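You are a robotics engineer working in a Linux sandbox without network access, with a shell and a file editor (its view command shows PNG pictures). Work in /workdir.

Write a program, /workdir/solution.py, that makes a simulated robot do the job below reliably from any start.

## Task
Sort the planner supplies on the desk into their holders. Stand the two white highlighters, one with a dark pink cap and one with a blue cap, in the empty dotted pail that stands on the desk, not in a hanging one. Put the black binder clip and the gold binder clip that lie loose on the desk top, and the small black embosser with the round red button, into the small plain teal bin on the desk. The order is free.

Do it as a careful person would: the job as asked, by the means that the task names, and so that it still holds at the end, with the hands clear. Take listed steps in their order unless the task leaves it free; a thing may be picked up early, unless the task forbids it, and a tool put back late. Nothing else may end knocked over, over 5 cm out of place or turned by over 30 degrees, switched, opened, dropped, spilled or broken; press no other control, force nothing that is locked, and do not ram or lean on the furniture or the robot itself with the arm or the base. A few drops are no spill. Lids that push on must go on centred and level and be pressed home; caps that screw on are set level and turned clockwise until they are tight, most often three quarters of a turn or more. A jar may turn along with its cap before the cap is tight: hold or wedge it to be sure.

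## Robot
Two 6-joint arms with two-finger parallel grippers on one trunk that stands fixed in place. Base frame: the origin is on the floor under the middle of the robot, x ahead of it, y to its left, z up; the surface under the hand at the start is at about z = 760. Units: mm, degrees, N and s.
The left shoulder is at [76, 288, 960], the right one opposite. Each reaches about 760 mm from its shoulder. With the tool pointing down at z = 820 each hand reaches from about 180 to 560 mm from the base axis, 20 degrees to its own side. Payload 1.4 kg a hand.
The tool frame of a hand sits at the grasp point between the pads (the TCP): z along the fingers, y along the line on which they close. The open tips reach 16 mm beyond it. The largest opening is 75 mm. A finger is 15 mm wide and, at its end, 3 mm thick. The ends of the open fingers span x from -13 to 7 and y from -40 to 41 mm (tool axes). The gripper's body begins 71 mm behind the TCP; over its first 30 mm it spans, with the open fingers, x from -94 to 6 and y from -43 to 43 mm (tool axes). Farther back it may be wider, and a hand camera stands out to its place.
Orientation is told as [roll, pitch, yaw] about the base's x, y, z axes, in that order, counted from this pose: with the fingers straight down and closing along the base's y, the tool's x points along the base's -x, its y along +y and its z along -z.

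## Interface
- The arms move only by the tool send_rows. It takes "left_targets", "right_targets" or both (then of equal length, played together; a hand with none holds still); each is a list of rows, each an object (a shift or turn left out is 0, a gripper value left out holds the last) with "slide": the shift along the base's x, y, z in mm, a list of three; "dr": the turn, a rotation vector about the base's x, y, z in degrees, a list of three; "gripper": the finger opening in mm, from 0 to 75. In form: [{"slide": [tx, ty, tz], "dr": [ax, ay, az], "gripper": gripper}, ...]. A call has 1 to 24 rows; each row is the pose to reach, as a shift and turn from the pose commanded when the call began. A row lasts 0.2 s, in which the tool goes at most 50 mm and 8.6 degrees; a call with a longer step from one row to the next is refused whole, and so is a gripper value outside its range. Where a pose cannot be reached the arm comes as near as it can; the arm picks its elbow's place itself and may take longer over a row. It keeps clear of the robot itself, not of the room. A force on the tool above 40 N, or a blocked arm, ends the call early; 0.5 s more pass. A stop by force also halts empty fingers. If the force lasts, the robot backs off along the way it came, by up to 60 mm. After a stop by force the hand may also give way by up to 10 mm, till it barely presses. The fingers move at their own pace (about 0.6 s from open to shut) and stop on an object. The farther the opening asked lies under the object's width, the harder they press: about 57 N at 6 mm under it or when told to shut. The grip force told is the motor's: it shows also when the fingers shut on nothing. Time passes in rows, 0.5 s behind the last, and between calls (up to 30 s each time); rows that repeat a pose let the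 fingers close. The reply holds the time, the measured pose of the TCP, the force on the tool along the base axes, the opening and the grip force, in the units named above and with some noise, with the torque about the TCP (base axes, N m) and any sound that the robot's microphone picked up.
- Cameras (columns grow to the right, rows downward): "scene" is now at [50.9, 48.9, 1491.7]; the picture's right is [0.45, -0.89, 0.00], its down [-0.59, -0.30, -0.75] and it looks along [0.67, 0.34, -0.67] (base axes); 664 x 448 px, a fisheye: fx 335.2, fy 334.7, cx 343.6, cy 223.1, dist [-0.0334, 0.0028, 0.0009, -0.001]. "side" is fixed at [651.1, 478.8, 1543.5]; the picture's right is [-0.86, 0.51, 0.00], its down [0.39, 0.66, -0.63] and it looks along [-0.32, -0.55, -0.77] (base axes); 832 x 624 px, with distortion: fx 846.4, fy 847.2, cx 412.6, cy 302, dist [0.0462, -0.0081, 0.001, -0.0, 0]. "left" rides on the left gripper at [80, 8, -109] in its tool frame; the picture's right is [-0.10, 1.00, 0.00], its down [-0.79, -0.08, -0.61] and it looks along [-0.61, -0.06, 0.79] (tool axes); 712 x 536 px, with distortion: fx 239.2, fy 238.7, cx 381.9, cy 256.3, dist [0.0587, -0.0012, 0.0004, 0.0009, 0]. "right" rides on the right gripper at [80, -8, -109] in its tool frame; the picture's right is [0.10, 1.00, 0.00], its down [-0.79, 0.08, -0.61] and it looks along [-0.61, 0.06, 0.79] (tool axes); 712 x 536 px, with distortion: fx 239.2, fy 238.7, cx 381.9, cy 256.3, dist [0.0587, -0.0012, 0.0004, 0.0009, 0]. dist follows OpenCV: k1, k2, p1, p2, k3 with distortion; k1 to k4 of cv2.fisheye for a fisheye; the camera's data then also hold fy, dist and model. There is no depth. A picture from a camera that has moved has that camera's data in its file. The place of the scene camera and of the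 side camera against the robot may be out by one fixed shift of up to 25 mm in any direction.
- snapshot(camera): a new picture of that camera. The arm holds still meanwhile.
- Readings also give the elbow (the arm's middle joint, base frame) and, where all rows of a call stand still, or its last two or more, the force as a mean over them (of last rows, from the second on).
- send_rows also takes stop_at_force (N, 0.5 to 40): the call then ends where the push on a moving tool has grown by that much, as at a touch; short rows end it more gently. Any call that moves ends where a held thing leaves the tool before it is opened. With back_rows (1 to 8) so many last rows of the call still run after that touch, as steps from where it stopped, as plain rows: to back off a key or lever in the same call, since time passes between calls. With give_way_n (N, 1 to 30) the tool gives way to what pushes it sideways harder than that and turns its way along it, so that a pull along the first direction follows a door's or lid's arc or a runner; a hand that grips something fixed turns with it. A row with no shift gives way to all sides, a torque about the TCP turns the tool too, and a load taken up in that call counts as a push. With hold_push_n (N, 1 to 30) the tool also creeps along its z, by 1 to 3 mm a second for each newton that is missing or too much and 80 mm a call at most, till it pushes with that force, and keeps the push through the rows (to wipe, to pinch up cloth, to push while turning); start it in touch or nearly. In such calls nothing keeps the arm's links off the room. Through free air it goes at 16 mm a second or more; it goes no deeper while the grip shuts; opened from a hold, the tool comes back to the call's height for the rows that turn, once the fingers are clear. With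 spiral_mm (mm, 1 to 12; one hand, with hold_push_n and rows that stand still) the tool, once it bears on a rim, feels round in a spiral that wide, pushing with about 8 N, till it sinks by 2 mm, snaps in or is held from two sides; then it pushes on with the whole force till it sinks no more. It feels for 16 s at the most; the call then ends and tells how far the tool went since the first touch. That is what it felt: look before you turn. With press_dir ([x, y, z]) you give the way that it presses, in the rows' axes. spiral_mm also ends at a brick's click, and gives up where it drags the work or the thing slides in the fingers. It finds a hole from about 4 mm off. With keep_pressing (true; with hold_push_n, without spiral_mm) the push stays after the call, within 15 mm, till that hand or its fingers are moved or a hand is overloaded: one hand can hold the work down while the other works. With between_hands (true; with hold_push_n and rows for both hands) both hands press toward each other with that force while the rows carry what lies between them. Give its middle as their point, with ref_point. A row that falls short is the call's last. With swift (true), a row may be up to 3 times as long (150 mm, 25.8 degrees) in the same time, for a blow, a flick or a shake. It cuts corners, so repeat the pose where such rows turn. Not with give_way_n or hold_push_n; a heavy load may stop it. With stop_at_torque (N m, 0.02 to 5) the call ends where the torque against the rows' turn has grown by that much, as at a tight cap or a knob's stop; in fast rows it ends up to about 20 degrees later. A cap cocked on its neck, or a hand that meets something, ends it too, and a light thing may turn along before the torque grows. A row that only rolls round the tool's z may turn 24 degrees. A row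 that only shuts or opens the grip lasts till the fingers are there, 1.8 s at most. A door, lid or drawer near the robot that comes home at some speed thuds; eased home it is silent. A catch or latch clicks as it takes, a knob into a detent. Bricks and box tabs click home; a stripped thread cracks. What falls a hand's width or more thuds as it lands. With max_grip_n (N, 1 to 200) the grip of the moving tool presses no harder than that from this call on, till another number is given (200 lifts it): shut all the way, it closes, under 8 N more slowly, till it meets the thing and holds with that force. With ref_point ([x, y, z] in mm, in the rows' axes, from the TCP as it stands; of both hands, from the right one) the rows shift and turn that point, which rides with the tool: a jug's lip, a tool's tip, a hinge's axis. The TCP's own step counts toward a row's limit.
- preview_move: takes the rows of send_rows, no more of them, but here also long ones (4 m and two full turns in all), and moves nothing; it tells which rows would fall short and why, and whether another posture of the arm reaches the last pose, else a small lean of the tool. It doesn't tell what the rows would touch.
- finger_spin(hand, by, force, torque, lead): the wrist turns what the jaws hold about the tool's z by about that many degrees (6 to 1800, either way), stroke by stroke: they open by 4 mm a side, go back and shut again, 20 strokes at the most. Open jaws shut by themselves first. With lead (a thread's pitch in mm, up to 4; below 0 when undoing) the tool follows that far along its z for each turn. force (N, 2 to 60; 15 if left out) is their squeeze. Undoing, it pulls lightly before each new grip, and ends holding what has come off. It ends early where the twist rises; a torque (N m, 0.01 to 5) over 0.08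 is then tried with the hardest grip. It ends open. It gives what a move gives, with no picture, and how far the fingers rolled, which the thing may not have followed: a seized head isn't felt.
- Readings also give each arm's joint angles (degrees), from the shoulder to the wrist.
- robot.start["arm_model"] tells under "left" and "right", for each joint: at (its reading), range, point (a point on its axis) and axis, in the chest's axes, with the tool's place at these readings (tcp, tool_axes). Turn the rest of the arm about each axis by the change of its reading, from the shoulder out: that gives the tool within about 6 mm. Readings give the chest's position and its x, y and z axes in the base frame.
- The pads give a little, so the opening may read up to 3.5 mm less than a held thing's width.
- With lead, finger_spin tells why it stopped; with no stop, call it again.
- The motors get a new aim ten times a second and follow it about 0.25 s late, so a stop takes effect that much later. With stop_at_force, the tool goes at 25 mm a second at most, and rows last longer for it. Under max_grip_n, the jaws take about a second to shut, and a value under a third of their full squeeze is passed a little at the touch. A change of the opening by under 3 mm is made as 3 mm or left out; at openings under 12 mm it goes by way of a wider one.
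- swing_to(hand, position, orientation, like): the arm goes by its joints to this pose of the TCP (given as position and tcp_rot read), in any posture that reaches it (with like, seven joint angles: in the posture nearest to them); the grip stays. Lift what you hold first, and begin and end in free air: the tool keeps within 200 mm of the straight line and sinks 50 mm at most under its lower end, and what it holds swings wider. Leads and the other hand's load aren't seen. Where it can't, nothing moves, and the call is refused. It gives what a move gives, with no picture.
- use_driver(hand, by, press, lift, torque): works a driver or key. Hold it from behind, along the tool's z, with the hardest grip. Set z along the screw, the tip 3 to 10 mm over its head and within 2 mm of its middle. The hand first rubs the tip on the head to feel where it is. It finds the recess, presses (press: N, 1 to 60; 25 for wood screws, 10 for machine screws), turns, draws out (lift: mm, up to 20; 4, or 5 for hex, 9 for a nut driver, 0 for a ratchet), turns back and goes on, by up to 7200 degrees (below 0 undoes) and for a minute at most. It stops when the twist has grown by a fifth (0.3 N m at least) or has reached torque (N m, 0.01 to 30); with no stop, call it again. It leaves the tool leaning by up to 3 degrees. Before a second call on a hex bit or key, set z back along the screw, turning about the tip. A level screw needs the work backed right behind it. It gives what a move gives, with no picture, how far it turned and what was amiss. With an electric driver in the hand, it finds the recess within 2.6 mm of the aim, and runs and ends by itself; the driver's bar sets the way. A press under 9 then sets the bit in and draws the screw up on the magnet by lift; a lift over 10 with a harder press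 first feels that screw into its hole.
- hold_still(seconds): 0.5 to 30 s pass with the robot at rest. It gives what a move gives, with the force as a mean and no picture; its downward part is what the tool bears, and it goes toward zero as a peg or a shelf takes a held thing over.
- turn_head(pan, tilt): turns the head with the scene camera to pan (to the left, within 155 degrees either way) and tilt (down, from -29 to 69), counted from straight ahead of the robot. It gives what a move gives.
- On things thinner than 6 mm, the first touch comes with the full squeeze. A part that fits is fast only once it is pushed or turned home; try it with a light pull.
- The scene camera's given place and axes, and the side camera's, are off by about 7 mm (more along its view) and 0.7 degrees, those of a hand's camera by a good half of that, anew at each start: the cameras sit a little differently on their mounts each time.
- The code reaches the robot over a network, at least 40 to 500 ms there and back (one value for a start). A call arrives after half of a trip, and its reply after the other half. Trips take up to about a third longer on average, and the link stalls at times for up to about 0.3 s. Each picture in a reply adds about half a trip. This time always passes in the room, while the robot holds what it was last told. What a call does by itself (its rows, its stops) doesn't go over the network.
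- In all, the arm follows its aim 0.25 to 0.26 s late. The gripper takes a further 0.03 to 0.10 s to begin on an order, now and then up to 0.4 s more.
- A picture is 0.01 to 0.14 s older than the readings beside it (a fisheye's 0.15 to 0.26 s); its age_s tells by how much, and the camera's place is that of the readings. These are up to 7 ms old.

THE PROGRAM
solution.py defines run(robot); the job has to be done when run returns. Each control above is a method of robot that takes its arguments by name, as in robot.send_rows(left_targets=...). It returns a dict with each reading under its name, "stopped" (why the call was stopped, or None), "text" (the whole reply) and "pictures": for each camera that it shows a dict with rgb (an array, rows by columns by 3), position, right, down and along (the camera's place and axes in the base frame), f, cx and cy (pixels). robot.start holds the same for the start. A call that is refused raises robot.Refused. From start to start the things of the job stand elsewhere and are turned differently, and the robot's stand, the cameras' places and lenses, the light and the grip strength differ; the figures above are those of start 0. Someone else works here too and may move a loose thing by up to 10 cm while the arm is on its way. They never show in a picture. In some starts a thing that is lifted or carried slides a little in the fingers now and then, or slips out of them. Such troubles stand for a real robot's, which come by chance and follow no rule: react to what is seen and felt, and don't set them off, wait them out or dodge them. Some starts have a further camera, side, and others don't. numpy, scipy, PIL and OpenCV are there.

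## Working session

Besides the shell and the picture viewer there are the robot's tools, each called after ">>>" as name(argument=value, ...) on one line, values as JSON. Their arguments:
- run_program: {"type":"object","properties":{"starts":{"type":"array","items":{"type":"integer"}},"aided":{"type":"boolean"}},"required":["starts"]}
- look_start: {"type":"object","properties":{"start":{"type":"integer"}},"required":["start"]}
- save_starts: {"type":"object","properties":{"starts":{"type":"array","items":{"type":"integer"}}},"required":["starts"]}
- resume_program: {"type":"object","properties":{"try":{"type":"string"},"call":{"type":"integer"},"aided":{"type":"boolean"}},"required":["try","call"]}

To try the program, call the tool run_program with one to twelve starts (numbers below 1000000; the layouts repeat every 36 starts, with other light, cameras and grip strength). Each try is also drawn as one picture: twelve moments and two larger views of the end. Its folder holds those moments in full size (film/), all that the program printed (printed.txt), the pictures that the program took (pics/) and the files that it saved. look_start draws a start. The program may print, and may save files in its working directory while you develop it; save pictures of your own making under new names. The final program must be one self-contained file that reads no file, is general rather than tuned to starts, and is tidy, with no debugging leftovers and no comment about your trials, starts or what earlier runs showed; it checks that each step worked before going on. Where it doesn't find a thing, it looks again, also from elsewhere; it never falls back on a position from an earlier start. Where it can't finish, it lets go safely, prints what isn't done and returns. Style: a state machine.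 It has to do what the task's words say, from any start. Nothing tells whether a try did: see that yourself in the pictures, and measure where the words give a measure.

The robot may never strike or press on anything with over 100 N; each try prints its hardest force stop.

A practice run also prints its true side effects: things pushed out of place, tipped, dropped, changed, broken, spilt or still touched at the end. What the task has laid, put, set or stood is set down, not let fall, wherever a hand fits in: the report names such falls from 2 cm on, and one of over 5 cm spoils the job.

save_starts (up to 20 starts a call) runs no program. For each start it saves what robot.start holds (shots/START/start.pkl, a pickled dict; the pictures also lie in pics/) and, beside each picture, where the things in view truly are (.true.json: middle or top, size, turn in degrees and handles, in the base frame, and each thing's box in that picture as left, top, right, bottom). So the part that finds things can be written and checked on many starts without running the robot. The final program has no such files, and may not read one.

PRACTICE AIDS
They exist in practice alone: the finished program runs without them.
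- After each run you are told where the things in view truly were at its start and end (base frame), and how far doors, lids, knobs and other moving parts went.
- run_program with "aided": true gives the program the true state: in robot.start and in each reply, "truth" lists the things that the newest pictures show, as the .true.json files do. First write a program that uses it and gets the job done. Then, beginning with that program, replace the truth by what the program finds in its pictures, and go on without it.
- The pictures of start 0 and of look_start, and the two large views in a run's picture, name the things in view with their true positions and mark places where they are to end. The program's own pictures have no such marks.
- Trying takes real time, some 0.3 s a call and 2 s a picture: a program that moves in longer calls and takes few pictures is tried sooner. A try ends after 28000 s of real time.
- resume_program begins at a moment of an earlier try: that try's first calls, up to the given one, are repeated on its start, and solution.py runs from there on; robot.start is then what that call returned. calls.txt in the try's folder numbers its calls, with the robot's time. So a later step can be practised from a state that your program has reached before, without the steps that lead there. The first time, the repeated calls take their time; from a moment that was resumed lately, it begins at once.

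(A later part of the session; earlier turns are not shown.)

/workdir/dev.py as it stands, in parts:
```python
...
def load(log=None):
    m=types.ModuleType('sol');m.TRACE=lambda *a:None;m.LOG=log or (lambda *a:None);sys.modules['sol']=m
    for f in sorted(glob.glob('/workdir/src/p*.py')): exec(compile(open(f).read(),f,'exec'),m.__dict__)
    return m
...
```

View /workdir/v/end_check2.png

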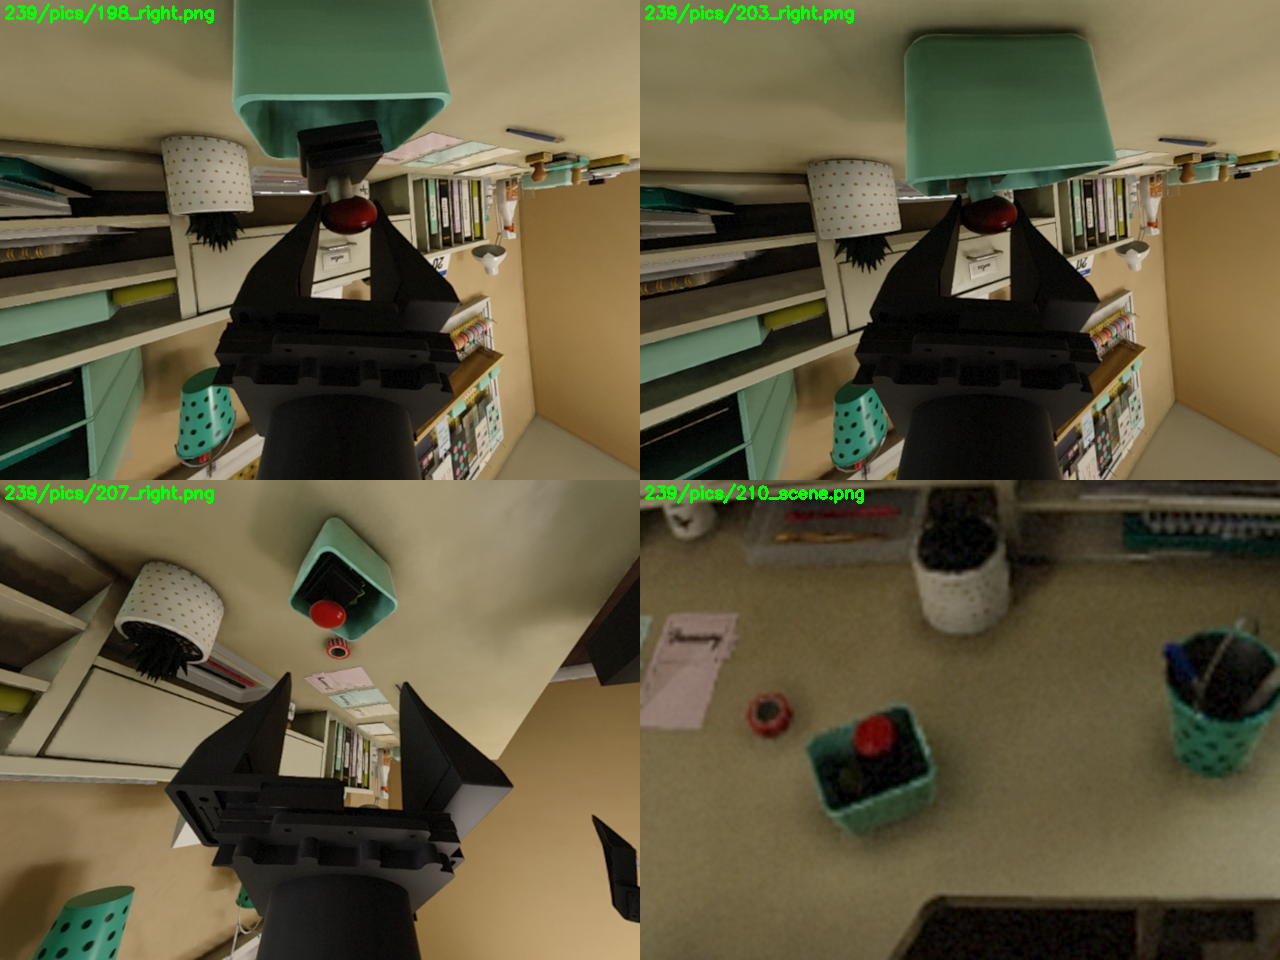

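>>> run_program(starts=[240,241,242,243,244,245,246,247,248,249,250,251], aided=false)

```text
start 240: the program ran to its end; ended at 337 s after 176 calls; force stops 0; side effects: none; picture: runs/029_start240/film.png
truly, at the start (base frame, mm): highlighter middle [463.0, 27.0, 766.0], turned -7.0 degrees; third dotted pail top [562.0, -81.0, 764.0], turned -140.0 degrees; highlighter middle [377.0, -54.0, 766.0], turned -147.0 degrees; flower embosser middle [574.0, 82.0, 770.0], turned -109.0 degrees; mini bin middle [452.0, 263.0, 790.0], turned 86.0 degrees; binder clip middle [443.0, 83.0, 768.0], turned -40.0 degrees; binder clip middle [348.0, 177.0, 768.0], turned 84.0 degrees; felt pen middle [539.0, -444.0, 821.0], turned -93.0 degrees; washi tape roll middle [500.0, 380.0, 767.0], turned -90.0 degrees; foil press middle [568.0, -449.0, 792.0], turned -90.0 degrees; foil press power button middle [522.0, -627.0, 818.0], slid to -0.0 (shut 0.0, open 2.0); embosser button middle [573.0, 79.0, 801.0], slid to -0.0 (shut 0.0, open 7.0); artificial succulent middle [645.0, 197.0, 827.0], turned -90.0 degrees; foil press reverse button middle [522.0, -677.0, 818.0], slid to -0.0 (shut 0.0, open 2.0); foil press heat dial middle [614.0, -654.0, 821.0], turned to 0.0 degrees (shut 0.0, open 100.0); memo pad middle [760.0, 195.0, 1014.0], turned -88.0 degrees
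truly, at the end (base frame, mm): highlighter middle [537.0, -69.0, 830.0], turned -62.0 degrees; third dotted pail top [562.0, -81.0, 764.0], turned -140.0 degrees; highlighter middle [554.0, -55.0, 830.0], turned -54.0 degrees; flower embosser middle [459.0, 274.0, 784.0], turned -81.0 degrees; mini bin middle [451.0, 264.0, 790.0], turned 87.0 degrees; binder clip middle [468.0, 238.0, 772.0], turned -3.0 degrees; binder clip middle [430.0, 242.0, 772.0], turned 176.0 degrees; paint brush middle [435.0, 660.0, 764.0], turned -87.0 degrees
truly, parts that move: foil press power button slides from 0 (shut) to 2 (open) mm: -0 at the start, -0 to -0 on the way, -0 at the end; embosser button slides from 0 (shut) to 7 (open) mm: -0 at the start, -0 to -0 on the way, -0 at the end; foil press reverse button slides from 0 (shut) to 2 (open) mm: -0 at the start, -0 to -0 on the way, -0 at the end; foil press heat dial turns from 0 (shut) to 100 (open) degrees: 0 at the start, 0 to 0 on the way, 0 at the end; hutch drawer slides from 0 (shut) to 164 (open) mm: 0 at the start, 0 to 0 on the way, 0 at the end
Done: the gold clip is in the bin.
Done: the black clip is in the bin.
Done: the embosser is in the bin.
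Done: the blue highlighter is in the pail.
Done: the pink highlighter is in the pail.

start 241: the program ran to its end; ended at 386 s after 183 calls; force stops 0; side effects: none; picture: runs/029_start241/film.png
truly, at the start (base frame, mm): highlighter middle [506.0, -84.0, 766.0], turned -88.0 degrees; third dotted pail top [615.0, -96.0, 764.0], turned 28.0 degrees; highlighter middle [409.0, -48.0, 766.0], turned -103.0 degrees; flower embosser middle [618.0, 19.0, 770.0], turned -8.0 degrees; mini bin middle [430.0, 275.0, 790.0], turned 18.0 degrees; binder clip middle [460.0, 81.0, 768.0], turned -127.0 degrees; binder clip middle [468.0, 165.0, 768.0], turned 19.0 degrees; dotted pail middle [615.0, -96.0, 845.0], turned 28.0 degrees; washi tape roll middle [500.0, 380.0, 767.0], turned -90.0 degrees; embosser button middle [621.0, 18.0, 801.0], slid to -0.0 (shut 0.0, open 7.0); artificial succulent middle [645.0, 197.0, 827.0], turned -90.0 degrees; felt pen middle [539.0, -444.0, 821.0], turned -93.0 degrees
truly, at the end (base frame, mm): highlighter middle [620.0, -64.0, 832.0], turned -102.0 degrees; third dotted pail top [615.0, -96.0, 764.0], turned 28.0 degrees; highlighter middle [597.0, -83.0, 828.0], turned -55.0 degrees; flower embosser middle [414.0, 281.0, 784.0], turned 18.0 degrees; mini bin middle [428.0, 280.0, 790.0], turned 19.0 degrees; binder clip middle [453.0, 270.0, 772.0], turned -62.0 degrees; binder clip middle [437.0, 302.0, 772.0], turned 19.0 degrees; paint brush middle [435.0, 660.0, 764.0], turned -87.0 degrees
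truly, parts that move: embosser button slides from 0 (shut) to 7 (open) mm: -0 at the start, -0 to 0.6 on the way, -0 at the end; foil press power button slides from 0 (shut) to 2 (open) mm: -0 at the start, -0 to -0 on the way, -0 at the end; foil press reverse button slides from 0 (shut) to 2 (open) mm: -0 at the start, -0 to -0 on the way, -0 at the end; foil press heat dial turns from 0 (shut) to 100 (open) degrees: 0 at the start, 0 to 0 on the way, 0 at the end; hutch drawer slides from 0 (shut) to 164 (open) mm: 0 at the start, 0 to 0 on the way, 0 at the end; second striped planner cover turns from 0 (shut) to 175 (open) degrees: 0 at the start, 0 to 0 on the way, 0 at the end
Done: the gold clip is in the bin.
Done: the black clip is in the bin.
Done: the embosser is in the bin.
Done: the blue highlighter is in the pail.
Done: the pink highlighter is in the pail.

start 242: the program ran to its end; ended at 344 s after 177 calls; force stops 0; side effects: none; picture: runs/029_start242/film.png
truly, at the start (base frame, mm): highlighter middle [491.0, -23.0, 766.0], turned 93.0 degrees; highlighter middle [417.0, -111.0, 766.0], turned 105.0 degrees; flower embosser middle [541.0, 137.0, 770.0], turned -36.0 degrees; mini bin middle [415.0, 203.0, 790.0], turned -50.0 degrees; binder clip middle [543.0, 5.0, 768.0], turned -97.0 degrees; binder clip middle [423.0, 33.0, 768.0], turned -106.0 degrees; embosser button middle [544.0, 135.0, 801.0], slid to -0.0 (shut 0.0, open 7.0); washi tape roll middle [500.0, 330.0, 767.0], turned -90.0 degrees; dotted pail middle [610.0, -139.0, 845.0], turned 31.0 degrees; artificial succulent middle [645.0, 147.0, 827.0], turned -90.0 degrees
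truly, at the end (base frame, mm): highlighter middle [588.0, -127.0, 830.0], turned -46.0 degrees; third dotted pail top [610.0, -139.0, 764.0], turned 31.0 degrees; highlighter middle [596.0, -116.0, 830.0], turned 134.0 degrees; flower embosser middle [428.0, 190.0, 774.0], turned -141.0 degrees; mini bin middle [415.0, 203.0, 790.0], turned -51.0 degrees; binder clip middle [390.0, 212.0, 788.0], turned -77.0 degrees; binder clip middle [393.0, 216.0, 772.0], turned -67.0 degrees; paint brush middle [435.0, 610.0, 764.0], turned -87.0 degrees; foil press power button middle [522.0, -677.0, 818.0], slid to -0.0 (shut 0.0, open 2.0)
truly, parts that move: embosser button slides from 0 (shut) to 7 (open) mm: -0 at the start, -0 to -0 on the way, -0 at the end; foil press power button slides from 0 (shut) to 2 (open) mm: -0 at the start, -0 to -0 on the way, -0 at the end; foil press heat dial turns from 0 (shut) to 100 (open) degrees: 0 at the start, 0 to 0 on the way, 0 at the end; second striped planner cover turns from 0 (shut) to 175 (open) degrees: 0 at the start, 0 to 0 on the way, 0 at the end; hutch drawer slides from 0 (shut) to 164 (open) mm: 0 at the start, 0 to 0 on the way, 0 at the end
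Done: the gold clip is in the bin.
Done: the black clip is in the bin.
Done: the embosser is in the bin.
Done: the blue highlighter is in the pail.
Done: the pink highlighter is in the pail.

start 243: the program ran to its end; ended at 342 s after 192 calls; force stops 0; side effects: none; picture: runs/029_start243/film.png
truly, at the start (base frame, mm): highlighter middle [360.0, -123.0, 766.0], turned 90.0 degrees; third dotted pail top [549.0, -198.0, 764.0], turned 27.0 degrees; highlighter middle [416.0, -85.0, 766.0], turned -83.0 degrees; flower embosser middle [623.0, -27.0, 770.0], turned 46.0 degrees; mini bin middle [519.0, 59.0, 790.0], turned 101.0 degrees; binder clip middle [415.0, 133.0, 768.0], turned -115.0 degrees; binder clip middle [347.0, 166.0, 768.0], turned 59.0 degrees; washi tape roll middle [500.0, 280.0, 767.0], turned -90.0 degrees; dotted pail middle [549.0, -198.0, 845.0], turned 27.0 degrees; artificial succulent middle [645.0, 97.0, 827.0], turned -90.0 degrees; embosser button middle [626.0, -25.0, 801.0], slid to -0.0 (shut 0.0, open 7.0); chipboard divider middle [565.0, 396.0, 761.0], turned -92.0 degrees
truly, at the end (base frame, mm): highlighter middle [540.0, -183.0, 831.0], turned 47.0 degrees; third dotted pail top [549.0, -198.0, 764.0], turned 27.0 degrees; highlighter middle [552.0, -174.0, 829.0], turned -102.0 degrees; flower embosser middle [519.0, 76.0, 774.0], turned 10.0 degrees; mini bin middle [518.0, 59.0, 790.0], turned 99.0 degrees; binder clip middle [503.0, 34.0, 772.0], turned -169.0 degrees; binder clip middle [538.0, 43.0, 772.0], turned 97.0 degrees; paint brush middle [435.0, 560.0, 764.0], turned -87.0 degrees
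truly, parts that move: embosser button slides from 0 (shut) to 7 (open) mm: -0 at the start, -0 to -0 on the way, -0 at the end; first striped planner cover turns from 0 (shut) to 175 (open) degrees: 0 at the start, 0 to 0 on the way, 0 at the end; foil press power button slides from 0 (shut) to 2 (open) mm: -0 at the start, -0 to -0 on the way, -0 at the end; foil press reverse button slides from 0 (shut) to 2 (open) mm: -0 at the start, -0 to -0 on the way, -0 at the end; foil press heat dial turns from 0 (shut) to 100 (open) degrees: 0 at the start, 0 to 0 on the way, 0 at the end
lift: stopped in row 7 (right hand): the held thing left the tool; the commanded pose is now the measured one
recover: the embosser has slipped out of the fingers
Done: the gold clip is in the bin.
Done: the black clip is in the bin.
Done: the embosser is in the bin.
Done: the blue highlighter is in the pail.
Done: the pink highlighter is in the pail.

start 244: the program ran to its end; ended at 311 s after 178 calls; force stops 0; side effects: none; picture: runs/029_start244/film.png
truly, at the start (base frame, mm): highlighter middle [494.0, -55.0, 766.0], turned -95.0 degrees; third dotted pail top [584.0, -59.0, 764.0], turned -105.0 degrees; highlighter middle [362.0, -27.0, 766.0], turned -44.0 degrees; flower embosser middle [606.0, 61.0, 770.0], turned -48.0 degrees; mini bin middle [529.0, 197.0, 790.0], turned -168.0 degrees; binder clip middle [422.0, 95.0, 768.0], turned 128.0 degrees; binder clip middle [398.0, 193.0, 768.0], turned 23.0 degrees; felt pen middle [539.0, -444.0, 821.0], turned -93.0 degrees; foil press middle [568.0, -449.0, 792.0], turned -90.0 degrees; washi tape roll middle [500.0, 380.0, 767.0], turned -90.0 degrees; foil press reverse button middle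 [522.0, -677.0, 818.0], slid to -0.0 (shut 0.0, open 2.0); embosser button middle [608.0, 58.0, 801.0], slid to -0.0 (shut 0.0, open 7.0); artificial succulent middle [645.0, 197.0, 827.0], turned -90.0 degrees; dotted pail middle [584.0, -59.0, 845.0], turned -105.0 degrees; foil press heat dial middle [614.0, -654.0, 821.0], turned to 0.0 degrees (shut 0.0, open 100.0)
truly, at the end (base frame, mm): highlighter middle [567.0, -62.0, 826.0], turned -26.0 degrees; third dotted pail top [584.0, -59.0, 764.0], turned -105.0 degrees; highlighter middle [565.0, -43.0, 829.0], turned -20.0 degrees; flower embosser middle [532.0, 198.0, 790.0], turned -80.0 degrees; mini bin middle [523.0, 195.0, 790.0], turned -167.0 degrees; binder clip middle [534.0, 201.0, 772.0], turned 178.0 degrees; binder clip middle [496.0, 203.0, 772.0], turned 102.0 degrees; paint brush middle [435.0, 660.0, 764.0], turned -87.0 degrees
truly, parts that move: foil press reverse button slides from 0 (shut) to 2 (open) mm: -0 at the start, -0 to -0 on the way, -0 at the end; embosser button slides from 0 (shut) to 7 (open) mm: -0 at the start, -0 to -0 on the way, -0 at the end; foil press heat dial turns from 0 (shut) to 100 (open) degrees: 0 at the start, 0 to 0 on the way, 0 at the end; second striped planner cover turns from 0 (shut) to 175 (open) degrees: 0 at the start, 0 to 0 on the way, 0 at the end; gold planner cover turns from 0 (shut) to 175 (open) degrees: 0 at the start, 0 to 0 on the way, 0 at the end; hutch drawer slides from 0 (shut) to 164 (open) mm: 0 at the start, 0 to 0 on the way, 0 at the end; first striped planner cover turns from 0 (shut) to 175 (open) degrees: 0 at the start, 0 to 0 on the way, 0 at the end
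Done: the gold clip is in the bin.
Done: the black clip is in the bin.
Done: the embosser is in the bin.
Done: the blue highlighter is in the pail.
Done: the pink highlighter is in the pail.

start 245: the program ran to its end; ended at 342 s after 183 calls; force stops 0; side effects: none; picture: runs/029_start245/film.png
truly, at the start (base frame, mm): highlighter middle [436.0, -69.0, 766.0], turned 158.0 degrees; highlighter middle [334.0, -194.0, 766.0], turned -32.0 degrees; flower embosser middle [605.0, -24.0, 770.0], turned 125.0 degrees; mini bin middle [485.0, 137.0, 790.0], turned 84.0 degrees; binder clip middle [316.0, 87.0, 768.0], turned -128.0 degrees; binder clip middle [456.0, 26.0, 768.0], turned -150.0 degrees; dotted pail middle [496.0, -194.0, 845.0], turned 16.0 degrees; washi tape roll middle [450.0, 280.0, 767.0], turned -90.0 degrees; artificial succulent middle [595.0, 97.0, 827.0], turned -90.0 degrees; embosser button middle [603.0, -21.0, 801.0], slid to -0.0 (shut 0.0, open 7.0); note holder middle [701.0, 12.0, 944.0], turned -90.0 degrees; memo pad middle [710.0, 95.0, 1014.0], turned -88.0 degrees
truly, at the end (base frame, mm): highlighter middle [492.0, -188.0, 829.0], turned 114.0 degrees; third dotted pail top [496.0, -194.0, 764.0], turned 16.0 degrees; highlighter middle [485.0, -175.0, 829.0], turned -43.0 degrees; flower embosser middle [487.0, 121.0, 774.0], turned 177.0 degrees; mini bin middle [485.0, 137.0, 790.0], turned 84.0 degrees; binder clip middle [473.0, 159.0, 779.0], turned -104.0 degrees; binder clip middle [506.0, 162.0, 772.0], turned -96.0 degrees; paint brush middle [385.0, 560.0, 764.0], turned -87.0 degrees; rubber stamp middle [440.0, 760.0, 792.0], turned -90.0 degrees; foil press power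 button middle [472.0, -727.0, 818.0], slid to -0.0 (shut 0.0, open 2.0); felt pen middle [489.0, -544.0, 821.0], turned -93.0 degrees
truly, parts that move: embosser button slides from 0 (shut) to 7 (open) mm: -0 at the start, -0 to -0 on the way, -0 at the end; foil press power button slides from 0 (shut) to 2 (open) mm: -0 at the start, -0 to -0 on the way, -0 at the end; foil press reverse button slides from 0 (shut) to 2 (open) mm: -0 at the start, -0 to -0 on the way, -0 at the end; leather album cover turns from 0 (shut) to 175 (open) degrees: 0 at the start, 0 to 0 on the way, 0 at the end; second striped planner cover turns from 0 (shut) to 175 (open) degrees: 0 at the start, 0 to 0 on the way, 0 at the end; first striped planner cover turns from 0 (shut) to 175 (open) degrees: 0 at the start, 0 to 0 on the way, 0 at the end; hutch drawer slides from 0 (shut) to 164 (open) mm: 0 at the start, 0 to 0 on the way, 0 at the end; stapler arm turns from 0 (shut) to 9 (open) degrees: -0 at the start, -0 to -0 on the way, -0 at the end
Done: the gold clip is in the bin.
Done: the black clip is in the bin.
Done: the embosser is in the bin.
Done: the blue highlighter is in the pail.
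Done: the pink highlighter is in the pail.

start 246: the program ran to its end; ended at 313 s after 183 calls; force stops 0; side effects: none; picture: runs/029_start246/film.png
truly, at the start (base frame, mm): highlighter middle [483.0, -45.0, 766.0], turned 133.0 degrees; third dotted pail top [623.0, -65.0, 764.0], turned 179.0 degrees; highlighter middle [354.0, -16.0, 766.0], turned -81.0 degrees; flower embosser middle [554.0, 152.0, 770.0], turned 63.0 degrees; mini bin middle [377.0, 237.0, 790.0], turned 137.0 degrees; binder clip middle [462.0, 83.0, 768.0], turned 115.0 degrees; binder clip middle [520.0, 74.0, 768.0], turned 101.0 degrees; felt pen middle [539.0, -494.0, 821.0], turned -93.0 degrees; embosser button middle [556.0, 155.0, 801.0], slid to -0.0 (shut 0.0, open 7.0); washi tape roll middle [500.0, 330.0, 767.0], turned -90.0 degrees; foil press middle [568.0, -499.0, 792.0], turned -90.0 degrees; foil press power button middle [522.0, -677.0, 818.0], slid to -0.0 (shut 0.0, open 2.0); artificial succulent middle [645.0, 147.0, 827.0], turned -90.0 degrees; foil press reverse button middle [522.0, -727.0, 818.0], slid to -0.0 (shut 0.0, open 2.0); dotted pail middle [623.0, -65.0, 845.0], turned 179.0 degrees
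truly, at the end (base frame, mm): highlighter middle [620.0, -51.0, 825.0], turned 144.0 degrees; highlighter middle [625.0, -84.0, 828.0], turned -85.0 degrees; flower embosser middle [383.0, 240.0, 784.0], turned -135.0 degrees; mini bin middle [377.0, 238.0, 790.0], turned 137.0 degrees; binder clip middle [368.0, 266.0, 772.0], turned 131.0 degrees; binder clip middle [346.0, 243.0, 772.0], turned 136.0 degrees; paint brush middle [435.0, 610.0, 764.0], turned -87.0 degrees
truly, parts that move: embosser button slides from 0 (shut) to 7 (open) mm: -0 at the start, -0 to 2.4 on the way, -0 at the end; foil press power button slides from 0 (shut) to 2 (open) mm: -0 at the start, -0 to -0 on the way, -0 at the end; foil press reverse button slides from 0 (shut) to 2 (open) mm: -0 at the start, -0 to -0 on the way, -0 at the end; foil press heat dial turns from 0 (shut) to 100 (open) degrees: 0 at the start, 0 to 0 on the way, 0 at the end; second striped planner cover turns from 0 (shut) to 175 (open) degrees: 0 at the start, 0 to 0 on the way, 0 at the end; hutch drawer slides from 0 (shut) to 164 (open) mm: 0 at the start, 0 to 0 on the way, 0 at the end
Done: the gold clip is in the bin.
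Done: the black clip is in the bin.
Done: the embosser is in the bin.
Done: the blue highlighter is in the pail.
Done: the pink highlighter is in the pail.

start 247: the program ran to its end; ended at 320 s after 181 calls; force stops 0; side effects: none; picture: runs/029_start247/film.png
truly, at the start (base frame, mm): highlighter middle [345.0, -362.0, 766.0], turned 55.0 degrees; highlighter middle [261.0, -323.0, 766.0], turned 39.0 degrees; flower embosser middle [482.0, -298.0, 770.0], turned -99.0 degrees; mini bin middle [465.0, -74.0, 790.0], turned 63.0 degrees; binder clip middle [398.0, -281.0, 768.0], turned 54.0 degrees; binder clip middle [275.0, -244.0, 768.0], turned 112.0 degrees; dotted pail middle [419.0, -448.0, 845.0], turned -89.0 degrees; embosser button middle [481.0, -301.0, 801.0], slid to -0.0 (shut 0.0, open 7.0); page flag box middle [537.0, -559.0, 1102.0], turned -140.0 degrees; clip tray middle [565.0, -532.0, 951.0], turned -135.0 degrees; page flag box lid middle [537.0, -559.0, 1109.0], turned -140.0 degrees; highlighter middle [491.0, -619.0, 941.0], turned -45.0 degrees; note block middle [611.0, -453.0, 949.0], turned -135.0 degrees; note holder middle [610.0, -452.0, 944.0], turned -135.0 degrees; label pad middle [555.0, -576.0, 1089.0], turned -133.0 degrees; journal card box lid middle [419.0, -687.0, 972.0], turned -134.0 degrees
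truly, at the end (base frame, mm): highlighter middle [404.0, -475.0, 831.0], turned -127.0 degrees; third dotted pail top [419.0, -448.0, 764.0], turned -89.0 degrees; highlighter middle [395.0, -443.0, 829.0], turned 168.0 degrees; flower embosser middle [461.0, -82.0, 789.0], turned -115.0 degrees; mini bin middle [464.0, -75.0, 790.0], turned 62.0 degrees; binder clip middle [462.0, -49.0, 780.0], turned 107.0 degrees; binder clip middle [488.0, -68.0, 772.0], turned 62.0 degrees; felt pen middle [67.0, -695.0, 821.0], turned -138.0 degrees; foil press middle [84.0, -719.0, 792.0], turned -135.0 degrees; leather album cover middle [344.0, -784.0, 905.0], turned to 0.0 degrees (shut 0.0, open 175.0); leather album middle [352.0, -772.0, 905.0], turned -135.0 degrees; journal card box lid middle [419.0, -687.0, 972.0], turned -134.0 degrees; striped planner middle [279.0, -850.0, 873.0], turned -135.0 degrees; striped planner middle [324.0, -811.0, 874.0], turned -135.0 degrees; first striped planner cover middle [307.0, -831.0, 874.0], turned to 0.0 degrees (shut 0.0, open 175.0); journal card box middle [419.0, -687.0, 963.0], turned -134.0 degrees
truly, parts that move: embosser button slides from 0 (shut) to 7 (open) mm: -0 at the start, -0 to -0 on the way, -0 at the end; first striped planner cover turns from 0 (shut) to 175 (open) degrees: 0 at the start, 0 to 0 on the way, 0 at the end; leather album cover turns from 0 (shut) to 175 (open) degrees: 0 at the start, 0 to 0 on the way, 0 at the end
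Done: the gold clip is in the bin.
Done: the black clip is in the bin.
Done: the embosser is in the bin.
Done: the blue highlighter is in the pail.
Done: the pink highlighter is in the pail.

start 248: the program ran to its end; ended at 380 s after 192 calls; force stops 0; side effects: none; picture: runs/029_start248/film.png
truly, at the start (base frame, mm): highlighter middle [432.0, -156.0, 766.0], turned -82.0 degrees; highlighter middle [349.0, -189.0, 766.0], turned -107.0 degrees; flower embosser middle [592.0, -61.0, 770.0], turned -4.0 degrees; mini bin middle [391.0, 184.0, 790.0], turned -78.0 degrees; binder clip middle [381.0, -11.0, 768.0], turned -51.0 degrees; binder clip middle [532.0, 43.0, 768.0], turned 173.0 degrees; dotted pail middle [566.0, -169.0, 845.0], turned 53.0 degrees; embosser button middle [595.0, -62.0, 801.0], slid to -0.0 (shut 0.0, open 7.0); washi tape roll middle [500.0, 280.0, 767.0], turned -90.0 degrees; artificial succulent middle [645.0, 97.0, 827.0], turned -90.0 degrees
truly, at the end (base frame, mm): highlighter middle [543.0, -166.0, 829.0], turned -35.0 degrees; third dotted pail top [566.0, -169.0, 764.0], turned 53.0 degrees; highlighter middle [549.0, -147.0, 830.0], turned -80.0 degrees; flower embosser middle [387.0, 191.0, 790.0], turned -84.0 degrees; mini bin middle [384.0, 183.0, 790.0], turned -75.0 degrees; binder clip middle [375.0, 154.0, 788.0], turned 88.0 degrees; binder clip middle [377.0, 161.0, 772.0], turned -52.0 degrees; paint brush middle [435.0, 560.0, 764.0], turned -87.0 degrees
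truly, parts that move: embosser button slides from 0 (shut) to 7 (open) mm: -0 at the start, -0 to 1.8 on the way, -0 at the end; hutch drawer slides from 0 (shut) to 164 (open) mm: 0 at the start, 0 to 0 on the way, 0 at the end; stapler arm turns from 0 (shut) to 9 (open) degrees: -0 at the start, -0 to -0 on the way, -0 at the end; foil press power button slides from 0 (shut) to 2 (open) mm: -0 at the start, -0 to -0 on the way, -0 at the end; foil press reverse button slides from 0 (shut) to 2 (open) mm: -0 at the start, -0 to -0 on the way, -0 at the end; foil press heat dial turns from 0 (shut) to 100 (open) degrees: 0 at the start, 0 to 0 on the way, 0 at the end
Done: the gold clip is in the bin.
Done: the black clip is in the bin.
Done: the embosser is in the bin.
Done: the blue highlighter is in the pail.
Done: the pink highlighter is in the pail.

start 249: the program ran to its end; ended at 326 s after 179 calls; force stops 0; side effects: none; picture: runs/029_start249/film.png
truly, at the start (base frame, mm): highlighter middle [524.0, -77.0, 766.0], turned -54.0 degrees; third dotted pail top [645.0, -146.0, 764.0], turned -95.0 degrees; highlighter middle [418.0, -158.0, 766.0], turned -121.0 degrees; flower embosser middle [638.0, -7.0, 770.0], turned 163.0 degrees; mini bin middle [518.0, 212.0, 790.0], turned 128.0 degrees; binder clip middle [524.0, 78.0, 768.0], turned 153.0 degrees; binder clip middle [463.0, 50.0, 768.0], turned -78.0 degrees; washi tape roll middle [550.0, 330.0, 767.0], turned -90.0 degrees; dotted pail middle [645.0, -146.0, 845.0], turned -95.0 degrees; embosser button middle [635.0, -6.0, 801.0], slid to -0.0 (shut 0.0, open 7.0); artificial succulent middle [695.0, 147.0, 827.0], turned -90.0 degrees
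truly, at the end (base frame, mm): highlighter middle [622.0, -153.0, 829.0], turned -18.0 degrees; third dotted pail top [645.0, -146.0, 764.0], turned -95.0 degrees; highlighter middle [629.0, -139.0, 827.0], turned -20.0 degrees; flower embosser middle [524.0, 211.0, 788.0], turned 169.0 degrees; mini bin middle [519.0, 215.0, 790.0], turned 128.0 degrees; binder clip middle [491.0, 223.0, 776.0], turned 80.0 degrees; binder clip middle [513.0, 246.0, 772.0], turned -52.0 degrees; paint brush middle [485.0, 610.0, 764.0], turned -87.0 degrees
truly, parts that move: embosser button slides from 0 (shut) to 7 (open) mm: -0 at the start, -0 to -0 on the way, -0 at the end; hutch drawer slides from 0 (shut) to 164 (open) mm: 0 at the start, 0 to 0 on the way, 0 at the end; second striped planner cover turns from 0 (shut) to 175 (open) degrees: 0 at the start, 0 to 0 on the way, 0 at the end; first striped planner cover turns from 0 (shut) to 175 (open) degrees: 0 at the start, 0 to 0 on the way, 0 at the end; gold planner cover turns from 0 (shut) to 175 (open) degrees: 0 at the start, 0 to 0 on the way, 0 at the end; foil press power button slides from 0 (shut) to 2 (open) mm: -0 at the start, -0 to -0 on the way, -0 at the end; foil press reverse button slides from 0 (shut) to 2 (open) mm: -0 at the start, -0 to -0 on the way, -0 at the end; foil press heat dial turns from 0 (shut) to 100 (open) degrees: 0 at the start, 0 to 0 on the way, 0 at the end
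Done: the gold clip is in the bin.
Done: the black clip is in the bin.
Done: the embosser is in the bin.
Done: the blue highlighter is in the pail.
Done: the pink highlighter is in the pail.

start 250: the program ran to its end; ended at 439 s after 204 calls; force stops 0; side effects: none; picture: runs/029_start250/film.png
truly, at the start (base frame, mm): highlighter middle [507.0, 22.0, 766.0], turned 8.0 degrees; third dotted pail top [504.0, -109.0, 764.0], turned -167.0 degrees; highlighter middle [352.0, -202.0, 766.0], turned 103.0 degrees; flower embosser middle [650.0, 57.0, 770.0], turned 103.0 degrees; mini bin middle [393.0, 189.0, 790.0], turned -150.0 degrees; binder clip middle [349.0, 73.0, 768.0], turned 162.0 degrees; binder clip middle [342.0, -14.0, 768.0], turned -105.0 degrees; dotted pail middle [504.0, -109.0, 845.0], turned -167.0 degrees; washi tape roll middle [500.0, 330.0, 767.0], turned -90.0 degrees; artificial succulent middle [645.0, 147.0, 827.0], turned -90.0 degrees; embosser button middle [650.0, 60.0, 801.0], slid to -0.0 (shut 0.0, open 7.0)
truly, at the end (base frame, mm): highlighter middle [519.0, -116.0, 831.0], turned 28.0 degrees; third dotted pail top [504.0, -109.0, 764.0], turned -167.0 degrees; highlighter middle [508.0, -82.0, 830.0], turned 104.0 degrees; flower embosser middle [380.0, 189.0, 788.0], turned -155.0 degrees; mini bin middle [393.0, 189.0, 790.0], turned -150.0 degrees; binder clip middle [407.0, 177.0, 772.0], turned -152.0 degrees; binder clip middle [405.0, 213.0, 772.0], turned -173.0 degrees; paint brush middle [435.0, 610.0, 764.0], turned -87.0 degrees; foil press power button middle [522.0, -677.0, 818.0], slid to -0.0 (shut 0.0, open 2.0)
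truly, parts that move: embosser button slides from 0 (shut) to 7 (open) mm: -0 at the start, -0 to -0 on the way, -0 at the end; foil press power button slides from 0 (shut) to 2 (open) mm: -0 at the start, -0 to -0 on the way, -0 at the end; hutch drawer slides from 0 (shut) to 164 (open) mm: 0 at the start, 0 to 0 on the way, 0 at the end; foil press reverse button slides from 0 (shut) to 2 (open) mm: -0 at the start, -0 to -0 on the way, -0 at the end; foil press heat dial turns from 0 (shut) to 100 (open) degrees: 0 at the start, 0 to 0 on the way, 0 at the end
Done: the gold clip is in the bin.
Done: the black clip is in the bin.
Done: the embosser is in the bin.
Done: the blue highlighter is in the pail.
Done: the pink highlighter is in the pail.

start 251: the program ran to its end; ended at 297 s after 164 calls; force stops 0; side effects: none; picture: runs/029_start251/film.png
truly, at the start (base frame, mm): highlighter middle [516.0, -4.0, 766.0], turned 3.0 degrees; third dotted pail top [548.0, -92.0, 764.0], turned 158.0 degrees; highlighter middle [433.0, 80.0, 766.0], turned 4.0 degrees; flower embosser middle [650.0, 27.0, 770.0], turned -66.0 degrees; mini bin middle [528.0, 254.0, 790.0], turned -91.0 degrees; binder clip middle [435.0, 136.0, 768.0], turned 8.0 degrees; binder clip middle [338.0, 228.0, 768.0], turned -157.0 degrees; felt pen middle [539.0, -444.0, 821.0], turned -93.0 degrees; foil press middle [568.0, -449.0, 792.0], turned -90.0 degrees; foil press power button middle [522.0, -627.0, 818.0], slid to -0.0 (shut 0.0, open 2.0); washi tape roll middle [500.0, 380.0, 767.0], turned -90.0 degrees; foil press reverse button middle [522.0, -677.0, 818.0], slid to -0.0 (shut 0.0, open 2.0); artificial succulent middle [645.0,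 197.0, 827.0], turned -90.0 degrees; dotted pail middle [548.0, -92.0, 845.0], turned 158.0 degrees; embosser button middle [651.0, 24.0, 801.0], slid to -0.0 (shut 0.0, open 7.0); foil press heat dial middle [614.0, -654.0, 821.0], turned to 0.0 degrees (shut 0.0, open 100.0)
truly, at the end (base frame, mm): highlighter middle [521.0, -105.0, 831.0], turned 20.0 degrees; highlighter middle [541.0, -125.0, 831.0], turned -61.0 degrees; flower embosser middle [522.0, 265.0, 783.0], turned -82.0 degrees; mini bin middle [528.0, 254.0, 790.0], turned -90.0 degrees; binder clip middle [513.0, 228.0, 772.0], turned -82.0 degrees; binder clip middle [544.0, 234.0, 772.0], turned -80.0 degrees; paint brush middle [435.0, 660.0, 764.0], turned -87.0 degrees
truly, parts that move: foil press power button slides from 0 (shut) to 2 (open) mm: -0 at the start, -0 to -0 on the way, -0 at the end; foil press reverse button slides from 0 (shut) to 2 (open) mm: -0 at the start, -0 to -0 on the way, -0 at the end; embosser button slides from 0 (shut) to 7 (open) mm: -0 at the start, -0 to -0 on the way, -0 at the end; foil press heat dial turns from 0 (shut) to 100 (open) degrees: 0 at the start, 0 to 0 on the way, 0 at the end; hutch drawer slides from 0 (shut) to 164 (open) mm: 0 at the start, 0 to 0 on the way, 0 at the end
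Done: the gold clip is in the bin.
Done: the black clip is in the bin.
Done: the embosser is in the bin.
Done: the blue highlighter is in the pail.
Done: the pink highlighter is in the pail.
```

```bash
cd /workdir && md5sum solution.py runs/027_start216/solution.py runs/029_start251/solution.py && grep -hE "^(recover|Not|lift|carry|grip)" runs/02[789]_start*/printed.txt | sort | uniq -c; grep -h "^Done" runs/02[789]_start*/printed.txt | sort | uniq -c
python3 - <<'E'
import cv2,numpy as np,glob,json
L=[]
for d in sorted(glob.glob('runs/02[789]_start*')):
    p=sorted(glob.glob(d+'/pics/*_scene.png'))[-1]
    a=cv2.imread(p); j=json.load(open(p[:-3]+'json'))
    s=int(d.split('start')[1])
    P=np.array([430,-260,810.]) if s in(228,247) else np.array([510,50,810.])
    v=P-np.array(j['position']); x,y,z=v@np.array(j['right']),v@np.array(j['down']),v@np.array(j['along'])
    r=np.hypot(x,y); th=np.arctan2(r,z); f=j.get('f',j.get('fx'))
    u,w=j['cx']+f*th*x/r,j['cy']+f*th*y/r
    c=cv2.getRectSubPix(a,(240,130),(float(u),float(w)))
    c=cv2.resize(c,(360,195),interpolation=cv2.INTER_CUBIC); c=(255*(c/255.)**0.65).astype(np.uint8)
    cv2.putText(c,str(s),(4,188),0,.6,(0,255,0),2); L.append(c)
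cv2.imwrite('v/all_ends.png',np.vstack([np.hstack(L[i:i+4]) for i in range(0,36,4)]))
E
```

```text
024e3b0496603635181274083bf7c887  solution.py
024e3b0496603635181274083bf7c887  runs/027_start216/solution.py
024e3b0496603635181274083bf7c887  runs/029_start251/solution.py
      1 carry: stopped in row 4 (right hand): the held thing left the tool; the commanded pose is now the measured one
      2 lift: stopped in row 7 (left hand): the held thing left the tool; the commanded pose is now the measured one
      1 lift: stopped in row 7 (right hand): the held thing left the tool; the commanded pose is now the measured one
      4 recover: the embosser has slipped out of the fingers
     36 Done: the black clip is in the bin.
     36 Done: the blue highlighter is in the pail.
     36 Done: the embosser is in the bin.
     36 Done: the gold clip is in the bin.
     36 Done: the pink highlighter is in the pail.
```

View /workdir/v/all_ends.png

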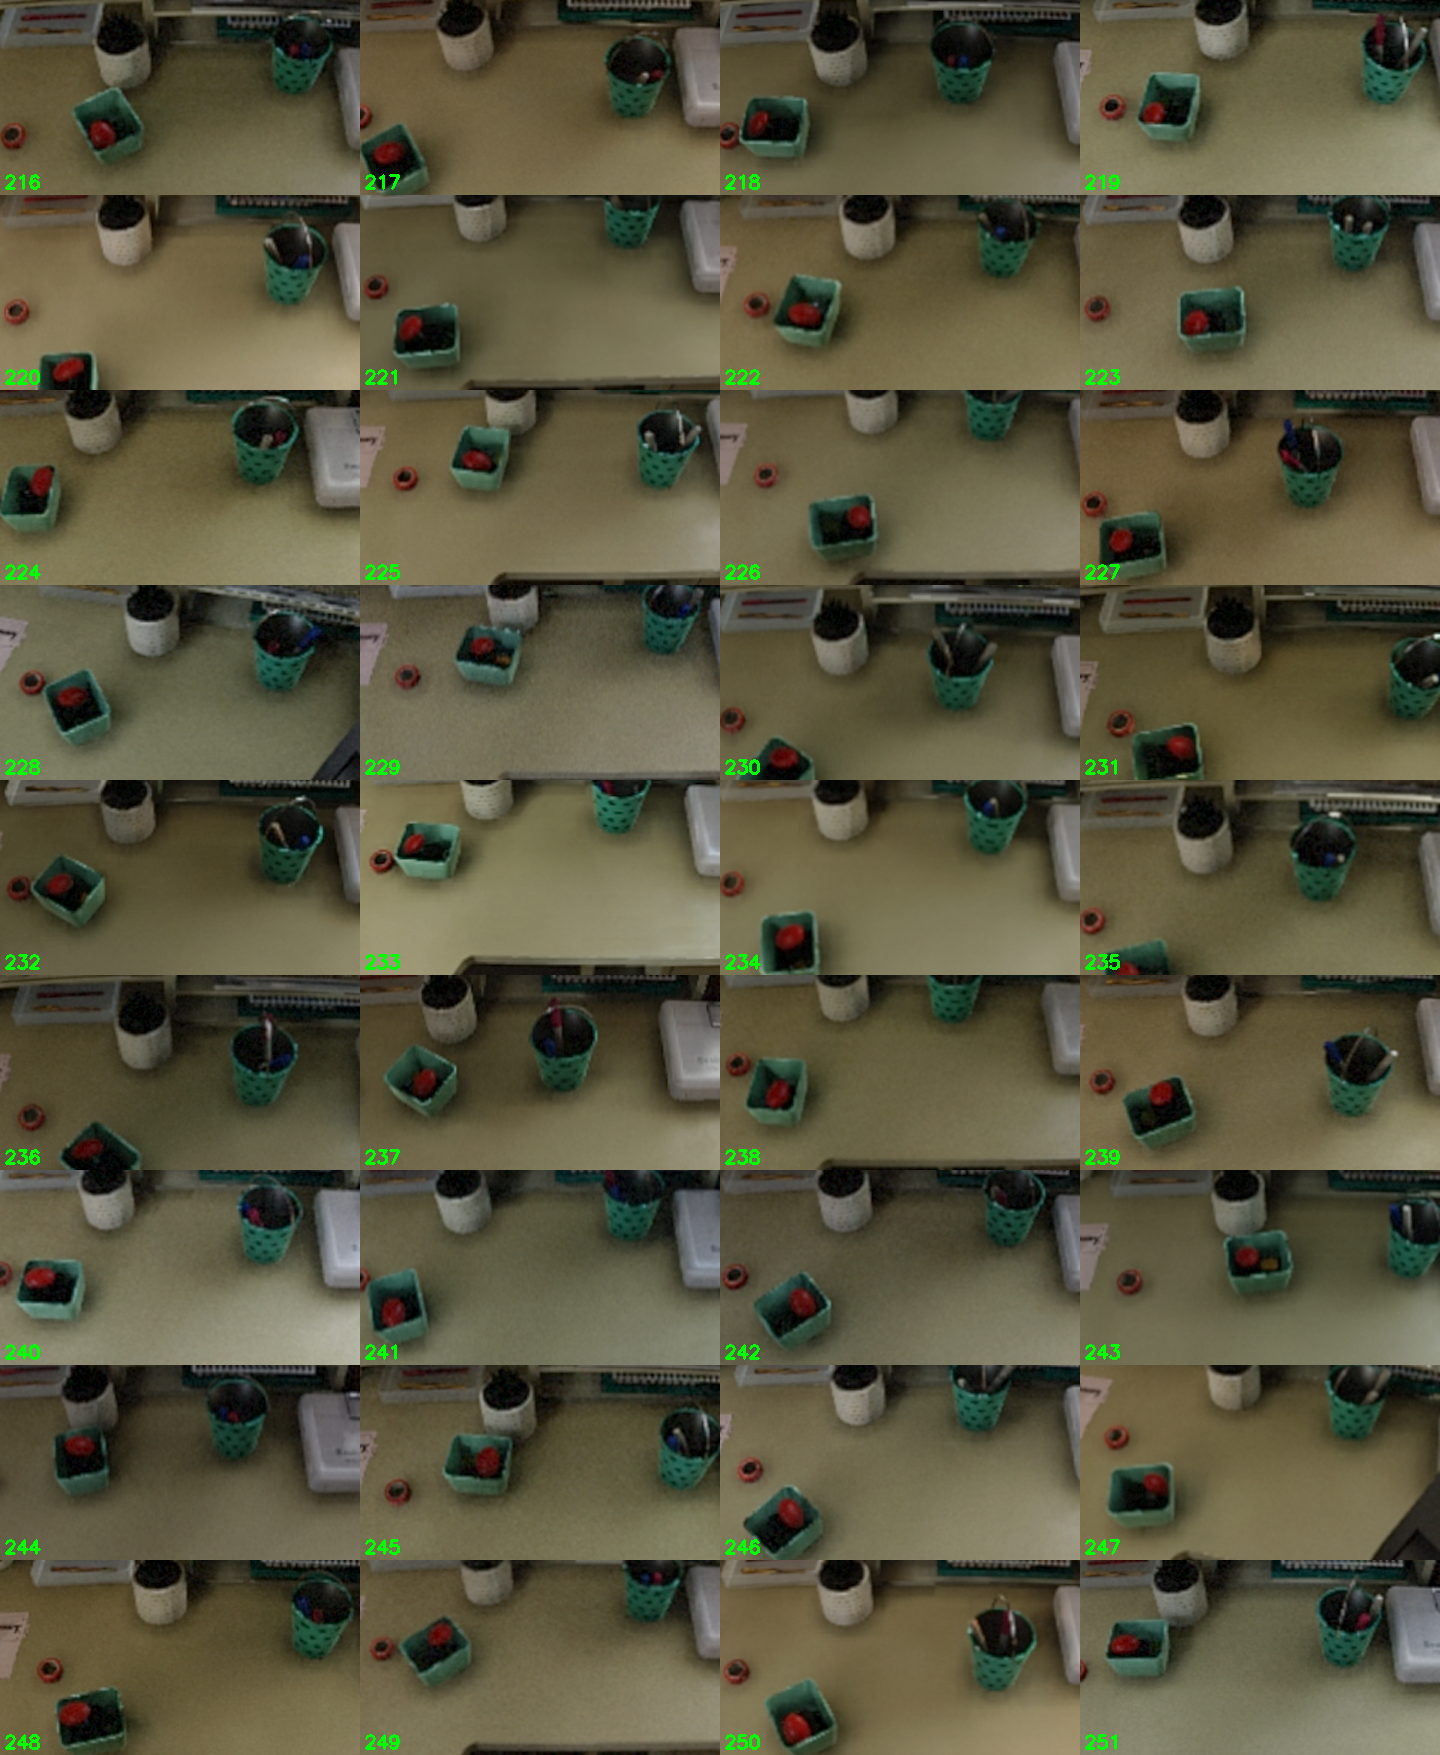

